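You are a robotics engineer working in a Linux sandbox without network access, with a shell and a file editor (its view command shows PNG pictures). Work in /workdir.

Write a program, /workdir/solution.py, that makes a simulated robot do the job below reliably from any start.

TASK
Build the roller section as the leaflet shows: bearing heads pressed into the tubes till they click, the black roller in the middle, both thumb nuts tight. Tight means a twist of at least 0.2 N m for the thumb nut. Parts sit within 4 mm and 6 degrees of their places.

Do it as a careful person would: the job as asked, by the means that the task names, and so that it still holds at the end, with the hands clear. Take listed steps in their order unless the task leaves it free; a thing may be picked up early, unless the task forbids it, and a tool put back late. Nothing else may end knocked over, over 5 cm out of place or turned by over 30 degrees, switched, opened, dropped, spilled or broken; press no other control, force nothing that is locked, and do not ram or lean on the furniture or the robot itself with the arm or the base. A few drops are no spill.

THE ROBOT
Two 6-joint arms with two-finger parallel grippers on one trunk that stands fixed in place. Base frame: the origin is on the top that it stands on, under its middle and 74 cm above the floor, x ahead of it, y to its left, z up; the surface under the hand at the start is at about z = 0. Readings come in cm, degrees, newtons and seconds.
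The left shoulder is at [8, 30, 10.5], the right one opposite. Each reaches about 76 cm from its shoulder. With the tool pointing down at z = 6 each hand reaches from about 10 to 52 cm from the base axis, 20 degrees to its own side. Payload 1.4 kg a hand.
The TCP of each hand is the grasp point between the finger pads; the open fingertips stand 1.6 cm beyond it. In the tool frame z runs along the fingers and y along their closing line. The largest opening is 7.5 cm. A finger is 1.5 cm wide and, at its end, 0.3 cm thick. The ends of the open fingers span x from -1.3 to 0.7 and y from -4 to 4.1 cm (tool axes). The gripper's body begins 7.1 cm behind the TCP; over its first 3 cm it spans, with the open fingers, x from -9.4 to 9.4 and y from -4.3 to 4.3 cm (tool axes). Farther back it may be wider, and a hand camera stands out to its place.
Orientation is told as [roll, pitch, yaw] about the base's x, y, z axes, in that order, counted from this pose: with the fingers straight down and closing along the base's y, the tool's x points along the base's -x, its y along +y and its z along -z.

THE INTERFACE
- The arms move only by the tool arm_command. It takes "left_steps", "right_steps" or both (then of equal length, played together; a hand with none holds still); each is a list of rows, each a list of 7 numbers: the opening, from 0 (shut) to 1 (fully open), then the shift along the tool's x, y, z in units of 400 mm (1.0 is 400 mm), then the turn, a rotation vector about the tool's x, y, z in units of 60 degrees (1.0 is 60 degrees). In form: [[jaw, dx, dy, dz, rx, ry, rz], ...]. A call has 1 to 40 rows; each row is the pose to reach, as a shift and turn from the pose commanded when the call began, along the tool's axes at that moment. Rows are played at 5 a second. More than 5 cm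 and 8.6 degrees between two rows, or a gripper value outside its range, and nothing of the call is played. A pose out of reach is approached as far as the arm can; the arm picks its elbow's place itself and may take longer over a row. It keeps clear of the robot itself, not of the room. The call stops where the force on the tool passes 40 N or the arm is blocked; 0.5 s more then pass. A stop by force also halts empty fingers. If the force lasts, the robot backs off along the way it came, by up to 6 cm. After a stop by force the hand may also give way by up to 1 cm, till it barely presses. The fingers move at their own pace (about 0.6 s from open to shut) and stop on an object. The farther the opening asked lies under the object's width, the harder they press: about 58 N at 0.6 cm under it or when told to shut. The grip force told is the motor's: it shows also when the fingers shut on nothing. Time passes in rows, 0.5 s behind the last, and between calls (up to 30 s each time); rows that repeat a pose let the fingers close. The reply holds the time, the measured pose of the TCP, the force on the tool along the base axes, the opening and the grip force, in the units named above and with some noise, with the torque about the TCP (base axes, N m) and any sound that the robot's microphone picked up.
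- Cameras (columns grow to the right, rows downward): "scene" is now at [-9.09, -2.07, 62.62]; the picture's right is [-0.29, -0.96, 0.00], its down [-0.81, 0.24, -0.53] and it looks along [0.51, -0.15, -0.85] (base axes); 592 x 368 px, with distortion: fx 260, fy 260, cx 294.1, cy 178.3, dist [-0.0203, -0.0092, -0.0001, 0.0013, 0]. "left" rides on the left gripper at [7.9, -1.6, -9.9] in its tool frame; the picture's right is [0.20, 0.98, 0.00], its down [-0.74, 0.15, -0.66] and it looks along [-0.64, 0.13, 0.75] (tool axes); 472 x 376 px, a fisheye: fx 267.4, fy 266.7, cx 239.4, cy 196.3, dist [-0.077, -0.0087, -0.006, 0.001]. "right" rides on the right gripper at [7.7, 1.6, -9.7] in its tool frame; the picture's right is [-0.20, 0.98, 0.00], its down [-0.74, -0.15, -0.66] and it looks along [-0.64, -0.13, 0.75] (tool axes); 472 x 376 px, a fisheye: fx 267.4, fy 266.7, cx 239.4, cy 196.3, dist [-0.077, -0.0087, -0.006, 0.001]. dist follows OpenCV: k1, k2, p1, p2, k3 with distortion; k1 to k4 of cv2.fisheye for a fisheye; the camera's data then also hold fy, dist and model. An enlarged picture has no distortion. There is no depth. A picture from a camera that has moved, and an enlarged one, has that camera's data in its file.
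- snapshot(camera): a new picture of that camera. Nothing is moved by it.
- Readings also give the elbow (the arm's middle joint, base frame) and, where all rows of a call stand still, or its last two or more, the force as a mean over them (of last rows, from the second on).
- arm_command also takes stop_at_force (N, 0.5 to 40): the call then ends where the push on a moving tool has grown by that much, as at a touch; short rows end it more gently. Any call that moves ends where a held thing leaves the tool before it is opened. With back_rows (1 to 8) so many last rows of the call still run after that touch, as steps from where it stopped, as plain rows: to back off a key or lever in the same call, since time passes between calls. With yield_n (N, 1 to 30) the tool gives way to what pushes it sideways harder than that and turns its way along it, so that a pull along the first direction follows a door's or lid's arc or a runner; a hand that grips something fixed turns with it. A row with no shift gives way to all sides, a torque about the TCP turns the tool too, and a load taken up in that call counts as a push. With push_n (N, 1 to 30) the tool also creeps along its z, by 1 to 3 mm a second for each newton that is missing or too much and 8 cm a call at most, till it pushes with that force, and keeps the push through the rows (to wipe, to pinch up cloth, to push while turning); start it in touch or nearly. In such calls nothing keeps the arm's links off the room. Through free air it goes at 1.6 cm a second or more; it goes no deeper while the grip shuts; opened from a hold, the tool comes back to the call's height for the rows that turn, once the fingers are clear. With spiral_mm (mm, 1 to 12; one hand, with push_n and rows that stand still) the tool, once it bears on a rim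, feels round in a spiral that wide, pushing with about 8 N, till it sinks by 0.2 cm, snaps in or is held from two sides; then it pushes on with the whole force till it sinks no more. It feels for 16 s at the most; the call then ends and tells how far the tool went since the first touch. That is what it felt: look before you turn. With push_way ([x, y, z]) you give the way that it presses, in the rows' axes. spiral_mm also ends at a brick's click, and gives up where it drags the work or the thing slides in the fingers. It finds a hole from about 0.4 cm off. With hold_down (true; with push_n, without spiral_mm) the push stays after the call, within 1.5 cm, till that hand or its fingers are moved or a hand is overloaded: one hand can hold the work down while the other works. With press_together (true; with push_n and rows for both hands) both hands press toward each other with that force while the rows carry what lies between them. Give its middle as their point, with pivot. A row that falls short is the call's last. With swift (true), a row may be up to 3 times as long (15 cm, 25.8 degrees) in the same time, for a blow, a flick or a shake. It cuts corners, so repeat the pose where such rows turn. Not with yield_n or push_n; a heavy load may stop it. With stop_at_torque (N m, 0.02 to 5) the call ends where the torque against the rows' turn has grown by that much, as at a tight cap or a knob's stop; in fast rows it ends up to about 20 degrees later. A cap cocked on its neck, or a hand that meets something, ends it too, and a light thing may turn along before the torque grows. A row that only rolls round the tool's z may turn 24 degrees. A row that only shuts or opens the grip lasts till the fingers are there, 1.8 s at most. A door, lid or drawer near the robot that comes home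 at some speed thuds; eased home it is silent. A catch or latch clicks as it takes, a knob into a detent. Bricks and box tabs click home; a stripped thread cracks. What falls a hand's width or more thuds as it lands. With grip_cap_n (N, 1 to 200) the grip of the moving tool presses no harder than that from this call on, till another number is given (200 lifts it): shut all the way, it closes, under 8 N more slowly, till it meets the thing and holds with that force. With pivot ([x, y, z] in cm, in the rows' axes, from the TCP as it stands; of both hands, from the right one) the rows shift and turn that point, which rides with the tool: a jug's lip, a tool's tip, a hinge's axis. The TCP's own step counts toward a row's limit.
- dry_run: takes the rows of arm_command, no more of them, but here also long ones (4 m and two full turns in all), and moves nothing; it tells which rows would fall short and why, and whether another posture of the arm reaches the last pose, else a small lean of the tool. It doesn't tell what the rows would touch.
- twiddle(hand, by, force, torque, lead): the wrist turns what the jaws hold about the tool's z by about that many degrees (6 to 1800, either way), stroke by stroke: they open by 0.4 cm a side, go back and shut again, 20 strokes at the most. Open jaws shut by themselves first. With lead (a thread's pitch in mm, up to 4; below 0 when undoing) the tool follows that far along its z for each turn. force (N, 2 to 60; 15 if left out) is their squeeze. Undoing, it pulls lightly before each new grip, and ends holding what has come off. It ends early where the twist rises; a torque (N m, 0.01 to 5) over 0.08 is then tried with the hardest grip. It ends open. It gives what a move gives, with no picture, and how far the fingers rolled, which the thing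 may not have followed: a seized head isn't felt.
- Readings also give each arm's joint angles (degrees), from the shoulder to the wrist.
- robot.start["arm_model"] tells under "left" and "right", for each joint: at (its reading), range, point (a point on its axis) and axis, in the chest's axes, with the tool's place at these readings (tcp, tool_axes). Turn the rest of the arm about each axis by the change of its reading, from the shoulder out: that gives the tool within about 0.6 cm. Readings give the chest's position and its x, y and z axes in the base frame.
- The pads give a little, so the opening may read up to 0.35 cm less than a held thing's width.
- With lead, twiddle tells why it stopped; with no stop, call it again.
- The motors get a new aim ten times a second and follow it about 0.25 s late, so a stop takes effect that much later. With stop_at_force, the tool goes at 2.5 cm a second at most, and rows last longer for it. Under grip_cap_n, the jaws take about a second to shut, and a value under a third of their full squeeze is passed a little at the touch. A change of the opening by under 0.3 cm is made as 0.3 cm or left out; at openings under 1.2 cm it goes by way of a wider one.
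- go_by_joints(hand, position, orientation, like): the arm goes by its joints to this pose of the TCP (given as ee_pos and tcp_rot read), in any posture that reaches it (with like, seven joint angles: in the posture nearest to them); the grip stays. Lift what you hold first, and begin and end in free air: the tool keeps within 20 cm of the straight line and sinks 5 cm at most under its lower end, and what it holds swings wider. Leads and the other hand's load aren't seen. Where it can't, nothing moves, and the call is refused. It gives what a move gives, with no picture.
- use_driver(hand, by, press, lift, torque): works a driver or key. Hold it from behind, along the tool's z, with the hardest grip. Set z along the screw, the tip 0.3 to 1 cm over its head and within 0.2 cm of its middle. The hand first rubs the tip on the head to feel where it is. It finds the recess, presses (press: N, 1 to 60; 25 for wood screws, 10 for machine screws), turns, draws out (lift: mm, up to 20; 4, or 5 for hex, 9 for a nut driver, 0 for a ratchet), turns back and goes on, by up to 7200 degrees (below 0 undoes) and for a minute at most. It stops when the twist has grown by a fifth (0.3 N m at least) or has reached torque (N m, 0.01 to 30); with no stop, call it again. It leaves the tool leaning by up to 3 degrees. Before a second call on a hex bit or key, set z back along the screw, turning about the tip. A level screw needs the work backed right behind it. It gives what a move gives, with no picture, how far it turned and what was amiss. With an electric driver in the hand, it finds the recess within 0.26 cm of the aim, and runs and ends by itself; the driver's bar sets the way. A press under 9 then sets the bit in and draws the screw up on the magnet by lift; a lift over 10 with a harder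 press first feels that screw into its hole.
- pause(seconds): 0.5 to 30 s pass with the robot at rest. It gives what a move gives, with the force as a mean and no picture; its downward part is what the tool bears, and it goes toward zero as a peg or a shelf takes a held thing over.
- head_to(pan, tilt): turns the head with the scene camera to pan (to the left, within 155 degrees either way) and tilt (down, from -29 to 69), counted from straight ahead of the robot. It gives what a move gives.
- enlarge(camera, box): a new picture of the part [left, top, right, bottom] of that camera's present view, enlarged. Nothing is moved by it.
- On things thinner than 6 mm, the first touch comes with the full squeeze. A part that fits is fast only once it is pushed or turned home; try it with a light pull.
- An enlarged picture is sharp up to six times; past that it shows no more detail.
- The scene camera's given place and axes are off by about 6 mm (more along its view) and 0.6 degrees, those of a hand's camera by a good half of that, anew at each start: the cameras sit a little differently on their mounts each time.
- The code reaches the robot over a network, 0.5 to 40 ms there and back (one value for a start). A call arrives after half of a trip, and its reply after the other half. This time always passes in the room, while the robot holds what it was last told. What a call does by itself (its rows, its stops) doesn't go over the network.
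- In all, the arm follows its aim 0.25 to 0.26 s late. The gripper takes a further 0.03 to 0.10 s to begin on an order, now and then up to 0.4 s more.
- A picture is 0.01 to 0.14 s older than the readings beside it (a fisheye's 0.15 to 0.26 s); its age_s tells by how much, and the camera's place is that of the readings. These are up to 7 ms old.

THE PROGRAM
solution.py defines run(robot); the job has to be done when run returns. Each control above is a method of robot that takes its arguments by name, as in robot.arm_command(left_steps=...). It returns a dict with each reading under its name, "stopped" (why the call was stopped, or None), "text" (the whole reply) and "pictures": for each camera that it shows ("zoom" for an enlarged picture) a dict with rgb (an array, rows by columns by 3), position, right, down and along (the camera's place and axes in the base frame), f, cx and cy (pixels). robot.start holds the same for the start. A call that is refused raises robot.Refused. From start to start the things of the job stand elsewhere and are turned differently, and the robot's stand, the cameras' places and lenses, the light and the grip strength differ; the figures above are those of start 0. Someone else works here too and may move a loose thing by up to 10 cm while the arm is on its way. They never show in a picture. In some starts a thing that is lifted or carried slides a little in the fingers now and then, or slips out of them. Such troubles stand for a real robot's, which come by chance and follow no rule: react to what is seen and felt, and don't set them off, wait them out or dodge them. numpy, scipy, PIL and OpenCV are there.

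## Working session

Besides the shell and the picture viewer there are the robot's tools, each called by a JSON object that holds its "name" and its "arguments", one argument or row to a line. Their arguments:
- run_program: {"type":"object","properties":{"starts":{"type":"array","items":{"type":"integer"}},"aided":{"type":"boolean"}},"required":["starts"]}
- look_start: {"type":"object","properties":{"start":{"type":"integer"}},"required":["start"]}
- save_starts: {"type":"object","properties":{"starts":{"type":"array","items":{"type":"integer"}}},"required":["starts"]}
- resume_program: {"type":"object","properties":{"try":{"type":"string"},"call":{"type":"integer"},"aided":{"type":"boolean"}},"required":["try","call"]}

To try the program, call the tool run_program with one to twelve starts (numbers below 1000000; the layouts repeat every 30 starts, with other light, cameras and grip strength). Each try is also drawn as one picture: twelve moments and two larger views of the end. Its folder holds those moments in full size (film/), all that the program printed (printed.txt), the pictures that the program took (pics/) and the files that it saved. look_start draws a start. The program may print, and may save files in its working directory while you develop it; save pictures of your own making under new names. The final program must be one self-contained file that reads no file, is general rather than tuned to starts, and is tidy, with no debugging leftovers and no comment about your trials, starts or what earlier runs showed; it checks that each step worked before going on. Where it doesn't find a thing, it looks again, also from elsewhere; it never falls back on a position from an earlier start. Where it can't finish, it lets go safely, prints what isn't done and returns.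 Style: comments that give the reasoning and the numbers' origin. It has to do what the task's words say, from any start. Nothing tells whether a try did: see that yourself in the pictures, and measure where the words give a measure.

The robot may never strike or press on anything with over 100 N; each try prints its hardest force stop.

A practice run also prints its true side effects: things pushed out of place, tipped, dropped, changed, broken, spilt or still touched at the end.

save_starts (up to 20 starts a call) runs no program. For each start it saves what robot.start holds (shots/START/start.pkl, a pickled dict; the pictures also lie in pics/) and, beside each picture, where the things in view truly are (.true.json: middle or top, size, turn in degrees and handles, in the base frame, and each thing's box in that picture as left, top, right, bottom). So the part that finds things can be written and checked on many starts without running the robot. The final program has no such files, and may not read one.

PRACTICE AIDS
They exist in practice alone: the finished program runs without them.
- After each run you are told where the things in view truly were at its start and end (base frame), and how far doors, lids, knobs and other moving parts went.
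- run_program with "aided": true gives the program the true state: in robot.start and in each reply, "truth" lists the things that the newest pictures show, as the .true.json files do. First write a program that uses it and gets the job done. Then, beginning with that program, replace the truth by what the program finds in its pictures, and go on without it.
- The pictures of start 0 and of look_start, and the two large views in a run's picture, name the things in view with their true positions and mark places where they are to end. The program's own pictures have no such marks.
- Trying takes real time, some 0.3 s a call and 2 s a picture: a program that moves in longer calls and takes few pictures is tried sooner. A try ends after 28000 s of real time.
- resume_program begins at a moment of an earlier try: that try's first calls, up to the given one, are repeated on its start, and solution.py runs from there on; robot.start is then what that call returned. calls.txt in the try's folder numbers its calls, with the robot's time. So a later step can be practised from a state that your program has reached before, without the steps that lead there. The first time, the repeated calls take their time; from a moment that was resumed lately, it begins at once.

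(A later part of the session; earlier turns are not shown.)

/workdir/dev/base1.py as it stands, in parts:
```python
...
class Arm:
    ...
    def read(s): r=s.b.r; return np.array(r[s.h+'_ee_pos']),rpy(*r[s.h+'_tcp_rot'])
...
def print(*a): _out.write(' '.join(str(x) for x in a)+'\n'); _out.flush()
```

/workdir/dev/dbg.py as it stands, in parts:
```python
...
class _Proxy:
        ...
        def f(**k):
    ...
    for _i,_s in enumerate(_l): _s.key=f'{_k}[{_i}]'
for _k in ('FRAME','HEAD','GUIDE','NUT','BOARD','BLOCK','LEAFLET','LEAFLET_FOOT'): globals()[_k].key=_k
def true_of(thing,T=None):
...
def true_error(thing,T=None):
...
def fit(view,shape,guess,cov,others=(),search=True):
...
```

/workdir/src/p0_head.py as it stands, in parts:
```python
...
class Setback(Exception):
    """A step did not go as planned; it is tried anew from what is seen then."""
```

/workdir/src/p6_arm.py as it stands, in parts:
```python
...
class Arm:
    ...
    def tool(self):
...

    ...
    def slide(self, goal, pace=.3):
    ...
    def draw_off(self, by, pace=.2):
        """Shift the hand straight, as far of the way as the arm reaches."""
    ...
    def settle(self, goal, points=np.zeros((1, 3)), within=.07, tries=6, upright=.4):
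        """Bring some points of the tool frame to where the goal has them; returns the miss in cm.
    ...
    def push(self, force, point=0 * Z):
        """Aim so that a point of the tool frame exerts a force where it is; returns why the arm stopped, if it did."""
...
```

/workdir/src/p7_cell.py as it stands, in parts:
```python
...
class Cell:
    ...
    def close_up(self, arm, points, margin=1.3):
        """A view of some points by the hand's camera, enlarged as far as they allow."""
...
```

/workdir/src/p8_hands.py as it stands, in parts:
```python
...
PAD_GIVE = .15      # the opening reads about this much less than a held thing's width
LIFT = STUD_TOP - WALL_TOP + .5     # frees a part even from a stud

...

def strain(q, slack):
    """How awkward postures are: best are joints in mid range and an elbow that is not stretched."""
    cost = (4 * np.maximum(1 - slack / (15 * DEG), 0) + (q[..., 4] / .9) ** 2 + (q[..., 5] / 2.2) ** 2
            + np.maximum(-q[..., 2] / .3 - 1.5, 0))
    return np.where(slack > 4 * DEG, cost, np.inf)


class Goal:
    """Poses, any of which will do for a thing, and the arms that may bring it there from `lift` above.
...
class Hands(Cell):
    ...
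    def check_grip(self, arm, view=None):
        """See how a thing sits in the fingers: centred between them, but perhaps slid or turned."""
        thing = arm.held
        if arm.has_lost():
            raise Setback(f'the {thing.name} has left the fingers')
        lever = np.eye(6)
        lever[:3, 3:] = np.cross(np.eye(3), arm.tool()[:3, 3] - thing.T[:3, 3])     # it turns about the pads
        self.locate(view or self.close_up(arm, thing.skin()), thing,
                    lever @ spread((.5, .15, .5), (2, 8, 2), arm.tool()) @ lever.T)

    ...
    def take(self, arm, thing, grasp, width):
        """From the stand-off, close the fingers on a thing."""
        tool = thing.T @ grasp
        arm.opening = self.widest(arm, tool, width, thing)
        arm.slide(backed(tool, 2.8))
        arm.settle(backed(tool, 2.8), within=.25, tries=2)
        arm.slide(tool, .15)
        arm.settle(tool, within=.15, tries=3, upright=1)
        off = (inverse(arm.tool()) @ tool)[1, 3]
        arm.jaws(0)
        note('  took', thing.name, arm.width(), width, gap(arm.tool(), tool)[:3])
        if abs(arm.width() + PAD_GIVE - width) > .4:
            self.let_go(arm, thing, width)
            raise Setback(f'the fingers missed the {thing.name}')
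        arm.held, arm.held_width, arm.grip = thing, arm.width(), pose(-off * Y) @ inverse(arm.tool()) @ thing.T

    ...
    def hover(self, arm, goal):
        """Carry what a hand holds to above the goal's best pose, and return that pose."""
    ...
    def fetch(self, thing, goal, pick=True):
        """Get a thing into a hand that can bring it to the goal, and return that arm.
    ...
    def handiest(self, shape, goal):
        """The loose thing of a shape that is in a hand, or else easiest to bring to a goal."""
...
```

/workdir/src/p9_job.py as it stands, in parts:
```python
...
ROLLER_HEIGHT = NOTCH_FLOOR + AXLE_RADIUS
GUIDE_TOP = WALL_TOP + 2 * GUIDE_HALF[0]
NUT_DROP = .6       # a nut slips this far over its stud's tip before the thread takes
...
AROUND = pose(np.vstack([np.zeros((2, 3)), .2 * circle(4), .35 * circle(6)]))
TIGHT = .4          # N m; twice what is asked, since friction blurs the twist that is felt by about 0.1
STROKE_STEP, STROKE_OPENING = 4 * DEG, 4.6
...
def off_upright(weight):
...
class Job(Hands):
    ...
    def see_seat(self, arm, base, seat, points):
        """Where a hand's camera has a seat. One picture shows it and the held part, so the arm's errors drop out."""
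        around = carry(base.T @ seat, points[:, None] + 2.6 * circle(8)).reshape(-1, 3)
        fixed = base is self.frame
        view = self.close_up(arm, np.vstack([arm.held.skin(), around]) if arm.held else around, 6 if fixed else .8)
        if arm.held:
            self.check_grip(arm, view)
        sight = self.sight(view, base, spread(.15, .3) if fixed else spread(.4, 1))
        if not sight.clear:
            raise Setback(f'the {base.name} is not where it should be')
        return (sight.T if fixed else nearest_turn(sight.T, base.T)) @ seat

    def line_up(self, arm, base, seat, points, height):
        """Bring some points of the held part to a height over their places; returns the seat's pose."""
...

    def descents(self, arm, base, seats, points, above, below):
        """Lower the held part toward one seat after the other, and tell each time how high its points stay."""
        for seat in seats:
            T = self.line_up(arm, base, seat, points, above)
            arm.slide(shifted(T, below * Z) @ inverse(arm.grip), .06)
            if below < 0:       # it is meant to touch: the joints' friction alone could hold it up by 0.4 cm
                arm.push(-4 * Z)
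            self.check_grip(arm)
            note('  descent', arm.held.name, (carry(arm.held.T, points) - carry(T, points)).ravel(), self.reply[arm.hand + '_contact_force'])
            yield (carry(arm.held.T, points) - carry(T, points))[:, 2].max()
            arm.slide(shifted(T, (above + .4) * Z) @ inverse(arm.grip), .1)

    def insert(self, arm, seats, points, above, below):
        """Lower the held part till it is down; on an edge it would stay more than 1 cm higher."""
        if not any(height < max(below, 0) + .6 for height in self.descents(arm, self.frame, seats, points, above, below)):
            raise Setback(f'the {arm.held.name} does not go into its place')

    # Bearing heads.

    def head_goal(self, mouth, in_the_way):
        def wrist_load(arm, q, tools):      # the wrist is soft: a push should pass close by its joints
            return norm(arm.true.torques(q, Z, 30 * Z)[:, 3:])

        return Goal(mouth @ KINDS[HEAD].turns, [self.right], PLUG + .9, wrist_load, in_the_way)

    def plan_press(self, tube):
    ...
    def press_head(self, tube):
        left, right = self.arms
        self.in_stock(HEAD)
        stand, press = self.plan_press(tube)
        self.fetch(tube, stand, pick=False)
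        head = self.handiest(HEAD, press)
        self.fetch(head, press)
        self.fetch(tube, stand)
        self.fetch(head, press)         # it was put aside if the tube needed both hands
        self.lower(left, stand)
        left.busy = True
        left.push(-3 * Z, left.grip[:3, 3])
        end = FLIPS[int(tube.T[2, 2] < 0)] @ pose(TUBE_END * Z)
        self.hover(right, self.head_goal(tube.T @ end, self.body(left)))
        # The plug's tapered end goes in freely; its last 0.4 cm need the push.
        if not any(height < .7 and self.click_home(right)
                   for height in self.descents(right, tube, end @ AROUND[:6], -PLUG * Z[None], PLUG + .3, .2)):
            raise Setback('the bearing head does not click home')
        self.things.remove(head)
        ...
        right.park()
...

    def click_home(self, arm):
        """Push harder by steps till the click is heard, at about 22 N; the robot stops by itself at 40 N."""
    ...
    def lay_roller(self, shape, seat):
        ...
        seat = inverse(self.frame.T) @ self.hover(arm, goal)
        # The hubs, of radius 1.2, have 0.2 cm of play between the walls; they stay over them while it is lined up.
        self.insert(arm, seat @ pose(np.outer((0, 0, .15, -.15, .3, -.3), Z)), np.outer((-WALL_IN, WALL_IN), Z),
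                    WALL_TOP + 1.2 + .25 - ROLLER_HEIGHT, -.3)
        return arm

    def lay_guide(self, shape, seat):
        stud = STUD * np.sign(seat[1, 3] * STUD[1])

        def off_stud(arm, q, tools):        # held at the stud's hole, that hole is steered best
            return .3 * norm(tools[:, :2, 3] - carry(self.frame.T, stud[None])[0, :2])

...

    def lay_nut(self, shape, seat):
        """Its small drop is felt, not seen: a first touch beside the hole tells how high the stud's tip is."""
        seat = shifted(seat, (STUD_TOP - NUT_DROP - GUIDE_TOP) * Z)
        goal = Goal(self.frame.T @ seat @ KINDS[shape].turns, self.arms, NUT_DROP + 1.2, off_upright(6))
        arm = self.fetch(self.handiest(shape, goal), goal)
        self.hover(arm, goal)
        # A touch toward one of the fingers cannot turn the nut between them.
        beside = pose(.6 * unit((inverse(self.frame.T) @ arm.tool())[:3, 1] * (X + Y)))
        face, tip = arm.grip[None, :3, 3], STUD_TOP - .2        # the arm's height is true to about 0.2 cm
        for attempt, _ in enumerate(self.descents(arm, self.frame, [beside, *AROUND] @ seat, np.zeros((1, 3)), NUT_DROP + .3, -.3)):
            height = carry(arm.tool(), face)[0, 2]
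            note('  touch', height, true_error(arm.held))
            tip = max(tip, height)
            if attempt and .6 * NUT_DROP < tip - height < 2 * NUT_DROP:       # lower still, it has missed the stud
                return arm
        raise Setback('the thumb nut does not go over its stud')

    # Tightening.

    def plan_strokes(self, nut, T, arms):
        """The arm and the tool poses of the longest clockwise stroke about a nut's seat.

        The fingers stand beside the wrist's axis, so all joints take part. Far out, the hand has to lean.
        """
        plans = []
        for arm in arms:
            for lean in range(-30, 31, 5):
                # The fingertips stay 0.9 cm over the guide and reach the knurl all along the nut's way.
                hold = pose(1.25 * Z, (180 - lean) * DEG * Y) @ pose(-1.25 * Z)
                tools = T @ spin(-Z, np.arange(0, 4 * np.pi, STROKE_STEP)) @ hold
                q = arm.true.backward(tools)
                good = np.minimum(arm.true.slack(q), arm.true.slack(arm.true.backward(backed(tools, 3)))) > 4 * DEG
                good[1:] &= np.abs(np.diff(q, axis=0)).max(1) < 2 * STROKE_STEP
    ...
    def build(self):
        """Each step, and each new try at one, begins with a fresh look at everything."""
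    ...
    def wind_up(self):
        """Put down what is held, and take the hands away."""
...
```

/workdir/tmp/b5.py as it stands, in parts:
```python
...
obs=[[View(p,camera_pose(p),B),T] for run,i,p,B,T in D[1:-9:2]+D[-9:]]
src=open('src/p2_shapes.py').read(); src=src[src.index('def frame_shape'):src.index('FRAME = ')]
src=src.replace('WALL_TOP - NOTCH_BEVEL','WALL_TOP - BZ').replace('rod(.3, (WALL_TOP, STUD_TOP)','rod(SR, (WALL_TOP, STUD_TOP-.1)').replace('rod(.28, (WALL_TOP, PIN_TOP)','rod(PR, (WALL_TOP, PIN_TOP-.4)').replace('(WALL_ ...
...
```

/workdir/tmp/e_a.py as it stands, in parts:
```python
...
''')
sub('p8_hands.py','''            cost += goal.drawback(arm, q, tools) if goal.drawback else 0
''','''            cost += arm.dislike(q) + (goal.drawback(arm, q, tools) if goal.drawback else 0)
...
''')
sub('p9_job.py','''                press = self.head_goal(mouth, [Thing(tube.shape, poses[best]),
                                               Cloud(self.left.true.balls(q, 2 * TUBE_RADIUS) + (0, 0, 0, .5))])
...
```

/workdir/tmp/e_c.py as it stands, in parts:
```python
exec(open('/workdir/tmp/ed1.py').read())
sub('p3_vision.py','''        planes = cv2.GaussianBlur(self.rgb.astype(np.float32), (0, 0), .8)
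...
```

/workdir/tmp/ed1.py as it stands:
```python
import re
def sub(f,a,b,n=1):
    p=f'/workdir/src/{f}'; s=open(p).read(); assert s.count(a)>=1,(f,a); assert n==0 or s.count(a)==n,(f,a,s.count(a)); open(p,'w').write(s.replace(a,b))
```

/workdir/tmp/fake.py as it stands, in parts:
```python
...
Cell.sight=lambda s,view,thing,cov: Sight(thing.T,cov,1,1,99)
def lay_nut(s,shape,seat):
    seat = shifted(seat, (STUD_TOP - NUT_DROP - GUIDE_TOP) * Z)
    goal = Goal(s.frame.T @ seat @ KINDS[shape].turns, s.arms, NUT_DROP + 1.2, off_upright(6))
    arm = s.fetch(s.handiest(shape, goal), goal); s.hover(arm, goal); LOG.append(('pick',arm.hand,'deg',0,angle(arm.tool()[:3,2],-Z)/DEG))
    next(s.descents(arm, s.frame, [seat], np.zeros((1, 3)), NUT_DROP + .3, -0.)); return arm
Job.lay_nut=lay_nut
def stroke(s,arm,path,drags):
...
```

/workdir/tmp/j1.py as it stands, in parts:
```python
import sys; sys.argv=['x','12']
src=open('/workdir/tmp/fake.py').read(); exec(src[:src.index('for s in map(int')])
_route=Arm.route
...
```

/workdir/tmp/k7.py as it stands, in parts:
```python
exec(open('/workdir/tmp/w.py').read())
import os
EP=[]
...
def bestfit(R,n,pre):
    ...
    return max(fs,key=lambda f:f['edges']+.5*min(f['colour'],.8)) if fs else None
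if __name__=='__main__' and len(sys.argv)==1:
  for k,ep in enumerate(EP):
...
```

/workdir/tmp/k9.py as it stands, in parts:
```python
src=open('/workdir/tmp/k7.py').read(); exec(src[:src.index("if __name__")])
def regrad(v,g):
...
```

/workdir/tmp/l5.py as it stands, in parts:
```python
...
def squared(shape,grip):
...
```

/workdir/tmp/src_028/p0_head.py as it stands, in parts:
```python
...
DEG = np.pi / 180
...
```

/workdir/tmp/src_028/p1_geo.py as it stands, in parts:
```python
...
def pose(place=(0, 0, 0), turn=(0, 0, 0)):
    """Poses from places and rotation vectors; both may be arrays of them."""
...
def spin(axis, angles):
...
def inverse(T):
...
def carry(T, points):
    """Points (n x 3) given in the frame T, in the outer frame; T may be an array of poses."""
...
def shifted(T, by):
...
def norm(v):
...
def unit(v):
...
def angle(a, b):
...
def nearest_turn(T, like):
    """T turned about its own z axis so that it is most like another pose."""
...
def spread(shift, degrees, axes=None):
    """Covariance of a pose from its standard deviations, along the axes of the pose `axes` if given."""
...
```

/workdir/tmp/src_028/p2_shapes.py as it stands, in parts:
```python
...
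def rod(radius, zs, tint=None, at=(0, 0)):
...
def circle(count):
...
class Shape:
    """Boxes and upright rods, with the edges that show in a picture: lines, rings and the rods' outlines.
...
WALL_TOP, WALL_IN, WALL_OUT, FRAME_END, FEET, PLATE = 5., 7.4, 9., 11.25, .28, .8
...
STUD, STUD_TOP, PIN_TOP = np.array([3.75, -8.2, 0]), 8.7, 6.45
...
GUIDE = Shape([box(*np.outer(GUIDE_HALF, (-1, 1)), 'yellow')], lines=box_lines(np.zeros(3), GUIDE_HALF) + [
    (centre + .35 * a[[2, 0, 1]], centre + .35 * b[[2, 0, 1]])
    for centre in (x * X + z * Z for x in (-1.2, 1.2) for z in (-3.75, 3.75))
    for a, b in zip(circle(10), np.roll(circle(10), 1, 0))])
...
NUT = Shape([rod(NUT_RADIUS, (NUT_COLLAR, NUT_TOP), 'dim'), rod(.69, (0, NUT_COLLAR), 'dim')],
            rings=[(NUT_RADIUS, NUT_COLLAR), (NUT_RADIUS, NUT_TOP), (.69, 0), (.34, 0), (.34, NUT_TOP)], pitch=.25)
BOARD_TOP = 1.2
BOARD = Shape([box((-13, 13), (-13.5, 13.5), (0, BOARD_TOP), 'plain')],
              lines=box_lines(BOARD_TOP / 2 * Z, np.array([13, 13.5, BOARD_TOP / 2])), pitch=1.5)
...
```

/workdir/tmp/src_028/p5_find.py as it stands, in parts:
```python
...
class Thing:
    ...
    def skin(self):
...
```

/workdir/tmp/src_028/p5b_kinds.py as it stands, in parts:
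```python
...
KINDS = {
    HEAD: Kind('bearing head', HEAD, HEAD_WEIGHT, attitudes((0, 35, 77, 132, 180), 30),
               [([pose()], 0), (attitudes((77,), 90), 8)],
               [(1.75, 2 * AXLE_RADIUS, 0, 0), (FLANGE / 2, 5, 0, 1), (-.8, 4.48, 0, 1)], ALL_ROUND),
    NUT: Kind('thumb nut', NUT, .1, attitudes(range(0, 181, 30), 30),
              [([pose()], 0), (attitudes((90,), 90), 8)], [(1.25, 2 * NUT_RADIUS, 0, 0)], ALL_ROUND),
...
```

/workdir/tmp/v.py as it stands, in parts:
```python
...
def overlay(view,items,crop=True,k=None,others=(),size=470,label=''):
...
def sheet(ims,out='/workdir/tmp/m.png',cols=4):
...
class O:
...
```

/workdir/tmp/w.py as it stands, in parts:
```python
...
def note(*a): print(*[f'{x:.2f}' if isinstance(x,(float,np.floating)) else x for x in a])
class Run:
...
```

View /workdir/tmp/m.png

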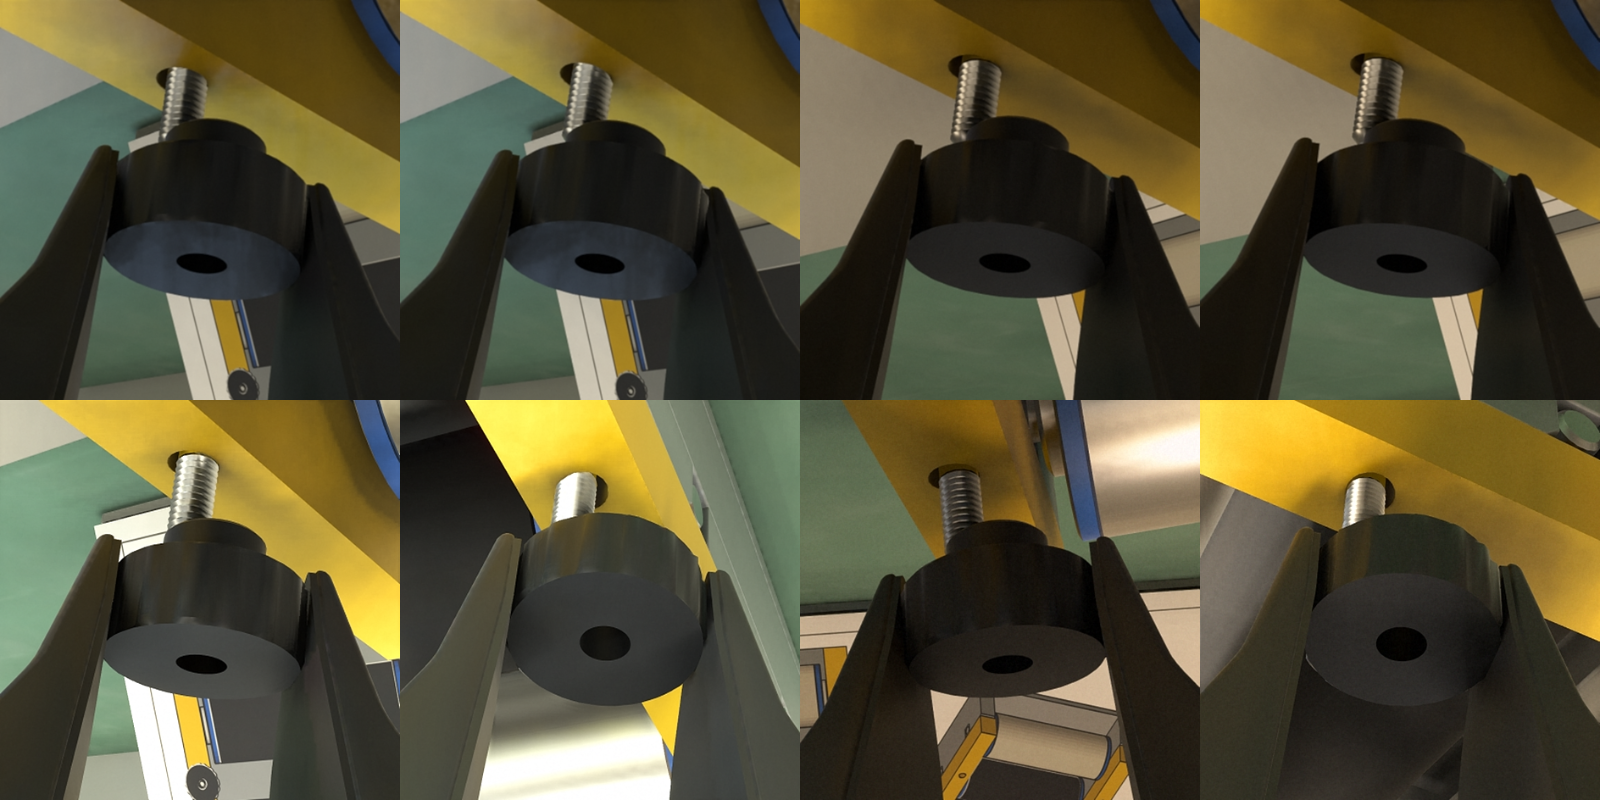

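```bash
cd /workdir; export OMP_NUM_THREADS=1; cat > tmp/e_d.py <<'EOF'
exec(open('/workdir/tmp/ed1.py').read())
sub('p2_shapes.py','''BOARD_TOP = 1.2
''','''# The end of a stud that stands out of its guide, from its chamfered tip.
STUD_END = Shape([rod(.28, (-1.2, -.09)), rod(.2, (-.09, 0))], rings=[(.28, -.09), (.2, 0)], pitch=.1)
BOARD_TOP = 1.2
''')
sub('p8_hands.py','''def strain(q, slack):
''','''def squared(shape, grip):
    """A thing's pose in the tool frame once the pads have turned it flat against them and centred it."""
    facing = np.round(grip[1, :3]) if shape is GUIDE else unit(grip[1, :3] * (X + Y))
    grip = pose(turn=np.cross(grip[:3, :3] @ facing, Y)) @ grip
    return shifted(grip, (PADS_MIDDLE - grip[1, 3]) * Y)


def strain(q, slack):
''')
sub('p8_hands.py','''LIFT = STUD_TOP''','''PADS_MIDDLE = .05   # the open fingers' ends span y from -4 to 4.1
LIFT = STUD_TOP''')
sub('p8_hands.py','''        """See how a thing sits in the fingers: centred between them, but perhaps slid or turned."""''',
'''        """See how a thing sits in the fingers: square to the pads, but perhaps slid or turned between them."""''')
sub('p8_hands.py','''        lever = np.eye(6)
''','''        arm.grip, lever = squared(thing.shape, arm.grip), np.eye(6)
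        thing.T = arm.tool() @ arm.grip
''')
sub('p8_hands.py','spread((.5, .15, .5), (2, 8, 2), arm.tool())','spread((.5, .08, .5), (.7, 8, .7), arm.tool())')
sub('p8_hands.py','''        off = (inverse(arm.tool()) @ tool)[1, 3]
''','')
sub('p8_hands.py','pose(-off * Y) @ inverse(arm.tool()) @ thing.T','squared(thing.shape, inverse(arm.tool()) @ thing.T)')
sub('p9_job.py','spread(.15, .3) if fixed','spread(.1, .2) if fixed')
s=open('/workdir/src/p9_job.py').read()
a=s.index('    def descents('); b=s.index('    # Bearing heads.')
s=s[:a]+'''    def descents(self, arm, base, seats, points, above, below):
        """Lower the held part toward one seat after the other, and tell each time how high its points stay."""
        for seat in seats:
            T = self.line_up(arm, base, seat, points, above)
            self.press_on(arm, shifted(T, below * Z), below < 0)
            note('  descent', arm.held.name, (carry(arm.held.T, points) - carry(T, points)).ravel(), self.reply[arm.hand + '_contact_force'])
            yield (carry(arm.held.T, points) - carry(T, points))[:, 2]
            arm.slide(shifted(T, (above + .4) * Z) @ inverse(arm.grip), .1)

    def press_on(self, arm, T, touch=True):
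        """Lower the held part slowly toward a pose, and see where it stays."""
        arm.slide(T @ inverse(arm.grip), .06)
        if touch:       # the joints' friction alone could hold it up by 0.4 cm
            arm.push(-4 * Z)
        self.check_grip(arm)

    def insert(self, arm, seats, points, above, below):
        """Lower the held part till it is down; on an edge it would stay more than 1 cm higher."""
        if not any(heights.max() < max(below, 0) + .6 for heights in self.descents(arm, self.frame, seats, points, above, below)):
            raise Setback(f'the {arm.held.name} does not go into its place')

'''+s[b:]
s=s.replace('''        if not any(height < .7 and self.click_home(right)
                   for height in self.descents(''','''        if not any(height < .7 and self.click_home(right)
                   for height, in self.descents(''')
a=s.index('        # The hubs, of radius 1.2'); b=s.index('    def lay_guide(')
s=s[:a]+'''        # The hubs, of radius 1.2, have 0.2 cm of play between the walls; they stay over them while it is lined up.
        ends, above = np.outer((-WALL_IN, WALL_IN), Z), WALL_TOP + 1.2 + .25 - ROLLER_HEIGHT
        for _ in range(8):
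            for heights in self.descents(arm, self.frame, [seat], ends, above, -.3):
                if heights.max() < .6:
                    return arm
                seat = seat @ pose(.12 * np.sign(heights[0] - heights[1]) * Z)      # away from the end that stays up
        raise Setback(f'the {roller.name} does not go into its place')

'''+s[b:]
a=s.index('    def lay_nut('); b=s.index('    # Tightening.')
s=s[:a]+'''    def lay_nut(self, shape, seat):
        """The stud's tip has to be met within 0.1 cm. A picture tells the ray that it lies on, a touch its height."""
        tip = shifted(seat, (STUD_TOP - GUIDE_TOP) * Z)
        goal = Goal(self.frame.T @ tip @ KINDS[shape].turns, self.arms, 1.6, off_upright(6))
        arm = self.fetch(self.handiest(shape, goal), goal)
        self.hover(arm, goal)
        nut, tip, touches = arm.held, self.frame.T @ tip, []
        view = self.close_up(arm, np.vstack([nut.skin(), carry(tip, STUD_END.skin)]), .8)
        self.check_grip(arm, view)
        hidden_by, seen = [Thing(NUT, nut.T)], tip
        facing = spin(Z, np.arctan2(*(tip - view.T)[1::-1, 3]))     # errors of sight lie mostly along the ray
        for offset in carry(facing, NUT_SEARCH):
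            if touches:
                tip[2, 3] = max(touches)
            sight = fit(view, STUD_END, tip, spread((.12, .12, .04 if touches else .12), .3), hidden_by)
            seen = sight.T if sight.edges > .5 else tip
            T = nearest_turn(shifted(seen, offset), nut.T)
            over = shifted(T, .3 * Z) @ inverse(arm.grip)
            arm.slide(shifted(over, .2 * Z), .1)
            arm.settle(over, arm.grip[None, :3, 3], within=.05)
            before = nut.T[:3, 3] - seen[:3, 3]
            self.press_on(arm, shifted(T, -(NUT_DROP + .3) * Z))
            miss = nut.T[:3, 3] - seen[:3, 3]
            note('  touch', nut.T[:3, 3], 'offset', offset[:2], 'before', before, 'miss', miss, 'seen', sight.edges, sight.count, (sight.T - self.frame.T @ shifted(seat, (STUD_TOP - GUIDE_TOP) * Z))[:3, 3], 'ray', unit((tip - view.T)[:3, 3]), true_error(nut))
            if miss[2] > -NUT_DROP / 2:
                touches.append(nut.T[2, 3])
            elif norm(miss[:2]) < .4 and miss[2] > -2 * NUT_DROP:       # beside the stud it would be 1 cm off
                return arm
            arm.draw_off((.6 - miss[2]) * Z, .1)
        raise Setback('the thumb nut does not go over its stud')

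'''+s[b:]
s=s.replace('''TIGHT = .4 ''','''NUT_SEARCH = np.vstack([np.zeros((2, 3)), np.outer((-.14, .14), X), .16 * circle(4), np.outer((-.28, .28), X), .3 * circle(6)])
TIGHT = .4 ''')
open('/workdir/src/p9_job.py','w').write(s)
sub('p9_job.py',"hidden_by, seen = [Thing(NUT, nut.T)], tip","hidden_by = [Thing(NUT, nut.T)]")
EOF
python tmp/e_d.py; sed -i "s/'BLOCK','LEAFLET'/'BLOCK','STUD_END','LEAFLET'/" dev/dbg.py; cat > dev/x10.py <<'EOF'
def run(robot):
    global STEPS
    STEPS=STEPS[3:]
    job=Job(robot)
    def tighten(nut,seat): note('skip tighten',true_error(nut))
    job.tighten=tighten
    global checkpoint
    checkpoint=lambda job,label='': note('CHECKPOINT',label)
    job.build(); job.wind_up(); print('done',job.done)
EOF
python - <<'EOF'
import sys; sys.argv=['x']
exec(open('/workdir/tmp/w.py').read())
R=Run('028_start10'); f=[f for f in R.fits if f['shape']=='NUT' and f['n']>700][5]
src=open('/workdir/tmp/k7.py').read(); exec(src[:src.index("if __name__")])
ims=[]
for ep in EP:
    if len(ep['touch'])<2 or len(ims)>=8 or ep.get('bad'): continue
    R=Run(ep['run']); f=bestfit(R,ep['touch'][0][0],'NUT'); v=R.view(f['view']); fr=[g for g in R.fits if g['n']<f['n'] and (g['shape'] or '').startswith('ASM')][-1]
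    tip=min((fr['guess']@pose(s*STUD+STUD_TOP*Z) for s in (1,-1)),key=lambda T:norm((T-f['T'])[:3,3])); stud=bestfit(R,ep['touch'][-1][0],'NUT')['T'][:3,3]
    s=fit(v,STUD_END,tip,spread(.12,.3),[O(NUT,f['T'])]); print(ep['run'],s.edges,s.count,s.T[:3,3]-stud,tip[:3,3]-stud,unit(stud-v.T[:3,3]))
    ims.append(overlay(v,[(STUD_END,s.T)],others=[O(NUT,f['T'])],size=350))
sheet(ims)
EOF
```

```text
028_start10 0.46327517862389983 50 [-0.03  0.08  0.19] [ 0.03 -0.06  0.39] [ 0.58 -0.64 -0.5 ]
028_start11 0.5414488366098351 57 [-0.1   0.14  0.32] [-0.02  0.05  0.65] [ 0.52 -0.7  -0.48]
028_start12 0.5075773925293761 58 [-0.26  0.21  0.57] [-0.19 -0.05  0.8 ] [ 0.67 -0.56 -0.49]
028_start12 0.6405810948877676 35 [-0.02  0.01  0.61] [-0.12 -0.13  0.65] [ 0.61 -0.28 -0.74]
028_start15 0.7145987642950786 58 [-0.3   0.02  0.27] [-0.11  0.04  0.63] [ 0.88  0.04 -0.48]
028_start15 0.5638177496365092 44 [-0.14  0.08  0.54] [-0.09 -0.04  0.67] [ 0.39 -0.53 -0.75]
028_start19 0.597855601571397 50 [-0.25 -0.02  0.5 ] [-0.14 -0.04  0.72] [ 0.84 -0.07 -0.53]
028_start19 0.652100797987223 57 [-0.18 -0.09  0.73] [-0.   -0.04  0.78] [ 0.83  0.39 -0.4 ]
```

View /workdir/tmp/m.png

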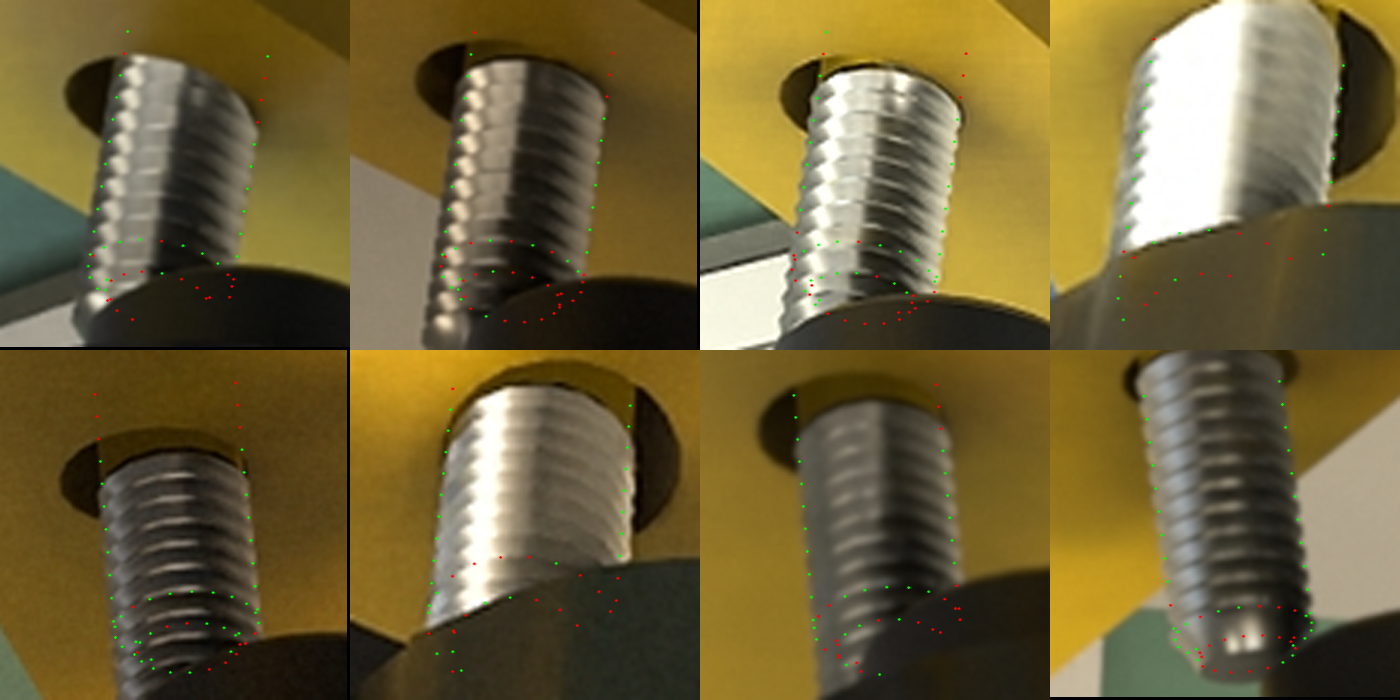

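```bash
cd /workdir; export OMP_NUM_THREADS=1; cat > tmp/e_e.py <<'EOF'
exec(open('/workdir/tmp/ed1.py').read())
sub('p2_shapes.py','''# The end of a stud that stands out of its guide, from its chamfered tip.
STUD_END = Shape([rod(.28, (-1.2, -.09)), rod(.2, (-.09, 0))], rings=[(.28, -.09), (.2, 0)], pitch=.1)
''','''# The end of a stud that stands out of its guide, from its tip. Only its outline tells; the thread's ridges all look alike.
STUD_END = Shape([rod(.28, (-1.1, -.15))], pitch=.05)
''')
s=open('/workdir/src/p9_job.py').read()
a=s.index('    def lay_nut('); b=s.index('    # Tightening.')
s=s[:a]+'''    def lay_nut(self, shape, seat):
        """A picture tells where the stud is across the line of sight; along it, the nut feels for its small drop."""
        tip = self.frame.T @ shifted(seat, (STUD_TOP - GUIDE_TOP) * Z)
        goal = Goal(tip @ KINDS[shape].turns, self.arms, 1.6, off_upright(6))
        arm = self.fetch(self.handiest(shape, goal), goal)
        self.hover(arm, goal)
        nut = arm.held
        view = self.close_up(arm, np.vstack([nut.skin(), carry(tip, STUD_END.skin)]), .8)
        self.check_grip(arm, view)
        facing = spin(Z, np.arctan2(*(tip - view.T)[1::-1, 3]))
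        sight = fit(view, STUD_END, tip, spread((.01, .15, .01), .1, facing), [nut])
        note('stud', sight.edges, sight.count, (sight.T - tip)[:3, 3] @ facing[:3, :3], unit((tip - view.T)[:3, 3]))
        tip = sight.T if sight.edges > .4 else tip
        top = STUD_TOP - .25        # the arm's height is true to about that; a touch on the tip tells it better
        for offset in carry(facing, NUT_SEARCH):
            T = nearest_turn(shifted(tip, offset), nut.T)
            arm.slide(shifted(T, .55 * Z) @ inverse(arm.grip), .1)
            arm.settle(shifted(T, .35 * Z) @ inverse(arm.grip), arm.grip[None, :3, 3], within=.05)
            before = (nut.T - tip)[:3, 3] @ facing[:3, :3]
            self.press_on(arm, shifted(T, -(NUT_DROP + .3) * Z))
            note('  touch', nut.T[2, 3], 'before', before, 'after', (nut.T - tip)[:3, 3] @ facing[:3, :3], true_error(nut))
            # Had it slid off beside the stud, it would be 1 cm off.
            if .6 * NUT_DROP < top - nut.T[2, 3] < 2 * NUT_DROP and norm((nut.T - tip)[:2, 3]) < .55:
                return arm
            top = max(top, nut.T[2, 3])
            arm.draw_off((STUD_TOP + .7 - nut.T[2, 3]) * Z, .1)
        raise Setback('the thumb nut does not go over its stud')

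'''+s[b:]
a=s.index('NUT_SEARCH ='); b=s.index('TIGHT =')
s=s[:a]+'''# A nut has to meet the tip within about 0.12 cm (x is along the line of sight); its second touch is beside the hole.
NUT_SEARCH = np.vstack([0 * X, .45 * Y, np.outer((0, .14, -.14, .28, -.28), X), .18 * circle(4), .3 * circle(6)])
'''+s[b:]
open('/workdir/src/p9_job.py','w').write(s)
EOF
python tmp/e_e.py
python - <<'EOF'
import sys; sys.argv=['x']
src=open('/workdir/tmp/k7.py').read(); exec(src[:src.index("if __name__")])
ims=[]
for ep in EP:
    if len(ep['touch'])<2 or ep.get('bad'): continue
    R=Run(ep['run']); f=bestfit(R,ep['touch'][0][0],'NUT'); v=R.view(f['view']); fr=[g for g in R.fits if g['n']<f['n'] and (g['shape'] or '').startswith('ASM')][-1]
    tip=min((fr['guess']@pose(s*STUD+STUD_TOP*Z) for s in (1,-1)),key=lambda T:norm((T-f['T'])[:3,3])); g=bestfit(R,ep['touch'][-1][0],'NUT'); stud=fit(R.view(g['view']),NUT,g['T'],g['cov'],search=False).T[:3,3]
    facing = spin(Z, np.arctan2(*(tip - v.T)[1::-1, 3]))
    s=fit(v,STUD_END,tip,spread((.01, .15, .01), .1, facing),[O(NUT,f['T'])]); print(ep['run'],round(s.edges,2),s.count,(s.T[:3,3]-stud)@facing[:3,:3],(tip[:3,3]-stud)@facing[:3,:3],[h for n,h in ep['touch']])
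EOF
python - <<'EOF'
s=open('/workdir/tmp/fake.py').read()
a=s.index('def lay_nut'); b=s.index('Job.lay_nut=')
s=s[:a]+'''def lay_nut(s,shape,seat):
    tip = s.frame.T @ shifted(seat, (STUD_TOP - GUIDE_TOP) * Z)
    goal = Goal(tip @ KINDS[shape].turns, s.arms, 1.6, off_upright(6))
    arm = s.fetch(s.handiest(shape, goal), goal); T=s.hover(arm, goal); LOG.append(('pick',arm.hand,'deg',0,angle(arm.tool()[:3,2],-Z)/DEG))
    s.press_on(arm,shifted(T,-.6*Z)); return arm
'''+s[b:]
open('/workdir/tmp/fake.py','w').write(s)
EOF
python tmp/fake.py 3 11; ./mk.sh dev/x10.py
```

```text
028_start10 0.65 35 [0.1  0.03 0.37] [ 0.1  -0.03  0.37] [8.7, 8.74, 8.67, 8.65, 8.69, 8.67, 8.3]
028_start11 0.81 34 [-0.   -0.02  0.63] [0.   0.01 0.63] [8.66, 8.05]
028_start12 0.79 36 [-0.1  -0.01  0.79] [-0.1  -0.16  0.79] [8.72, 7.9]
028_start12 0.85 35 [-0.03  0.    0.63] [-0.03 -0.17  0.63] [8.74, 8.06]
028_start15 0.85 35 [-0.08  0.03  0.62] [-0.08  0.05  0.62] [8.76, 8.75, 8.74, 8.08]
028_start15 0.67 33 [-0.01 -0.06  0.66] [-0.01 -0.09  0.66] [8.7, 8.02]
028_start19 0.84 34 [-0.11 -0.05  0.71] [-0.11 -0.06  0.71] [8.7, 8.41, 8.72, 7.98]
028_start19 0.87 38 [ 0.04 -0.    0.76] [ 0.04 -0.03  0.76] [8.65, 7.93]
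028_start7 0.66 38 [0.08 0.03 0.74] [ 0.08 -0.04  0.74] [8.69, 8.68, 7.94]
028_start7 0.85 34 [-0.03 -0.12  0.64] [-0.03 -0.12  0.64] [8.71, 8.04]
028_start9 0.77 35 [-0.   -0.02  0.69] [-0.   -0.11  0.69] [8.66, 8.0]
028_start9 0.76 31 [ 0.07 -0.02  0.68] [ 0.07 -0.02  0.68] [8.73, 8.03]
3 ok sim 784 cpu 47 mem 128 | ^Rh1 ^Lt1 vLt2 vRh2 | vLt2 ^Rh1 ^Lt2 vLt0 vRh3 vLt2 ^Lt2 vLt1 | | ^Rh1 ^Lt1 vLt2 vRh2 | vLt2 ^Rh1 ^Lt1 vLt0 vRh3 vLt2 ^Lt1 vLt1 | | ^Rh1 ^Lt2 vLt2 vRh2 | vLt2 ^Rh1 ^Lt2 vLt0 vRh3 vLt2 ^Lt1 vLt0 | ^Rg2 vRg1 | ^Rg3 vRg2 | ^Ln3 vLn4 ^Ld30 @R236/5 @R236/5 | ^Ln2 vLn2 ^Ld10 @L236/5 @L236/5 |
11 ok sim 805 cpu 45 mem 130 | ^Rh1 ^Lt2 vLt2 vRh2 | vLt4 ^Rh1 ^Lt3 vLt0 vRh3 vLt3 ^Lt2 vLt1 | | ^Rh1 ^Lt2 vLt2 vRh2 | vLt4 ^Rh1 ^Lt3 vLt0 vRh3 vLt3 ^Lt1 vLt1 | | ^Rh1 ^Lt2 vLt2 vRh2 | vLt4 ^Rh1 ^Lt3 vLt0 vRh3 vLt2 ^Lt2 vLt0 | ^Rg1 vRg1 | ^Rg3 vRg2 | ^Ln4 vLn4 ^Ld30 @R236/5 @R236/5 | ^Ln2 vLn2 ^Ld10 @L236/5 @L236/5 |
2355 solution.py
```

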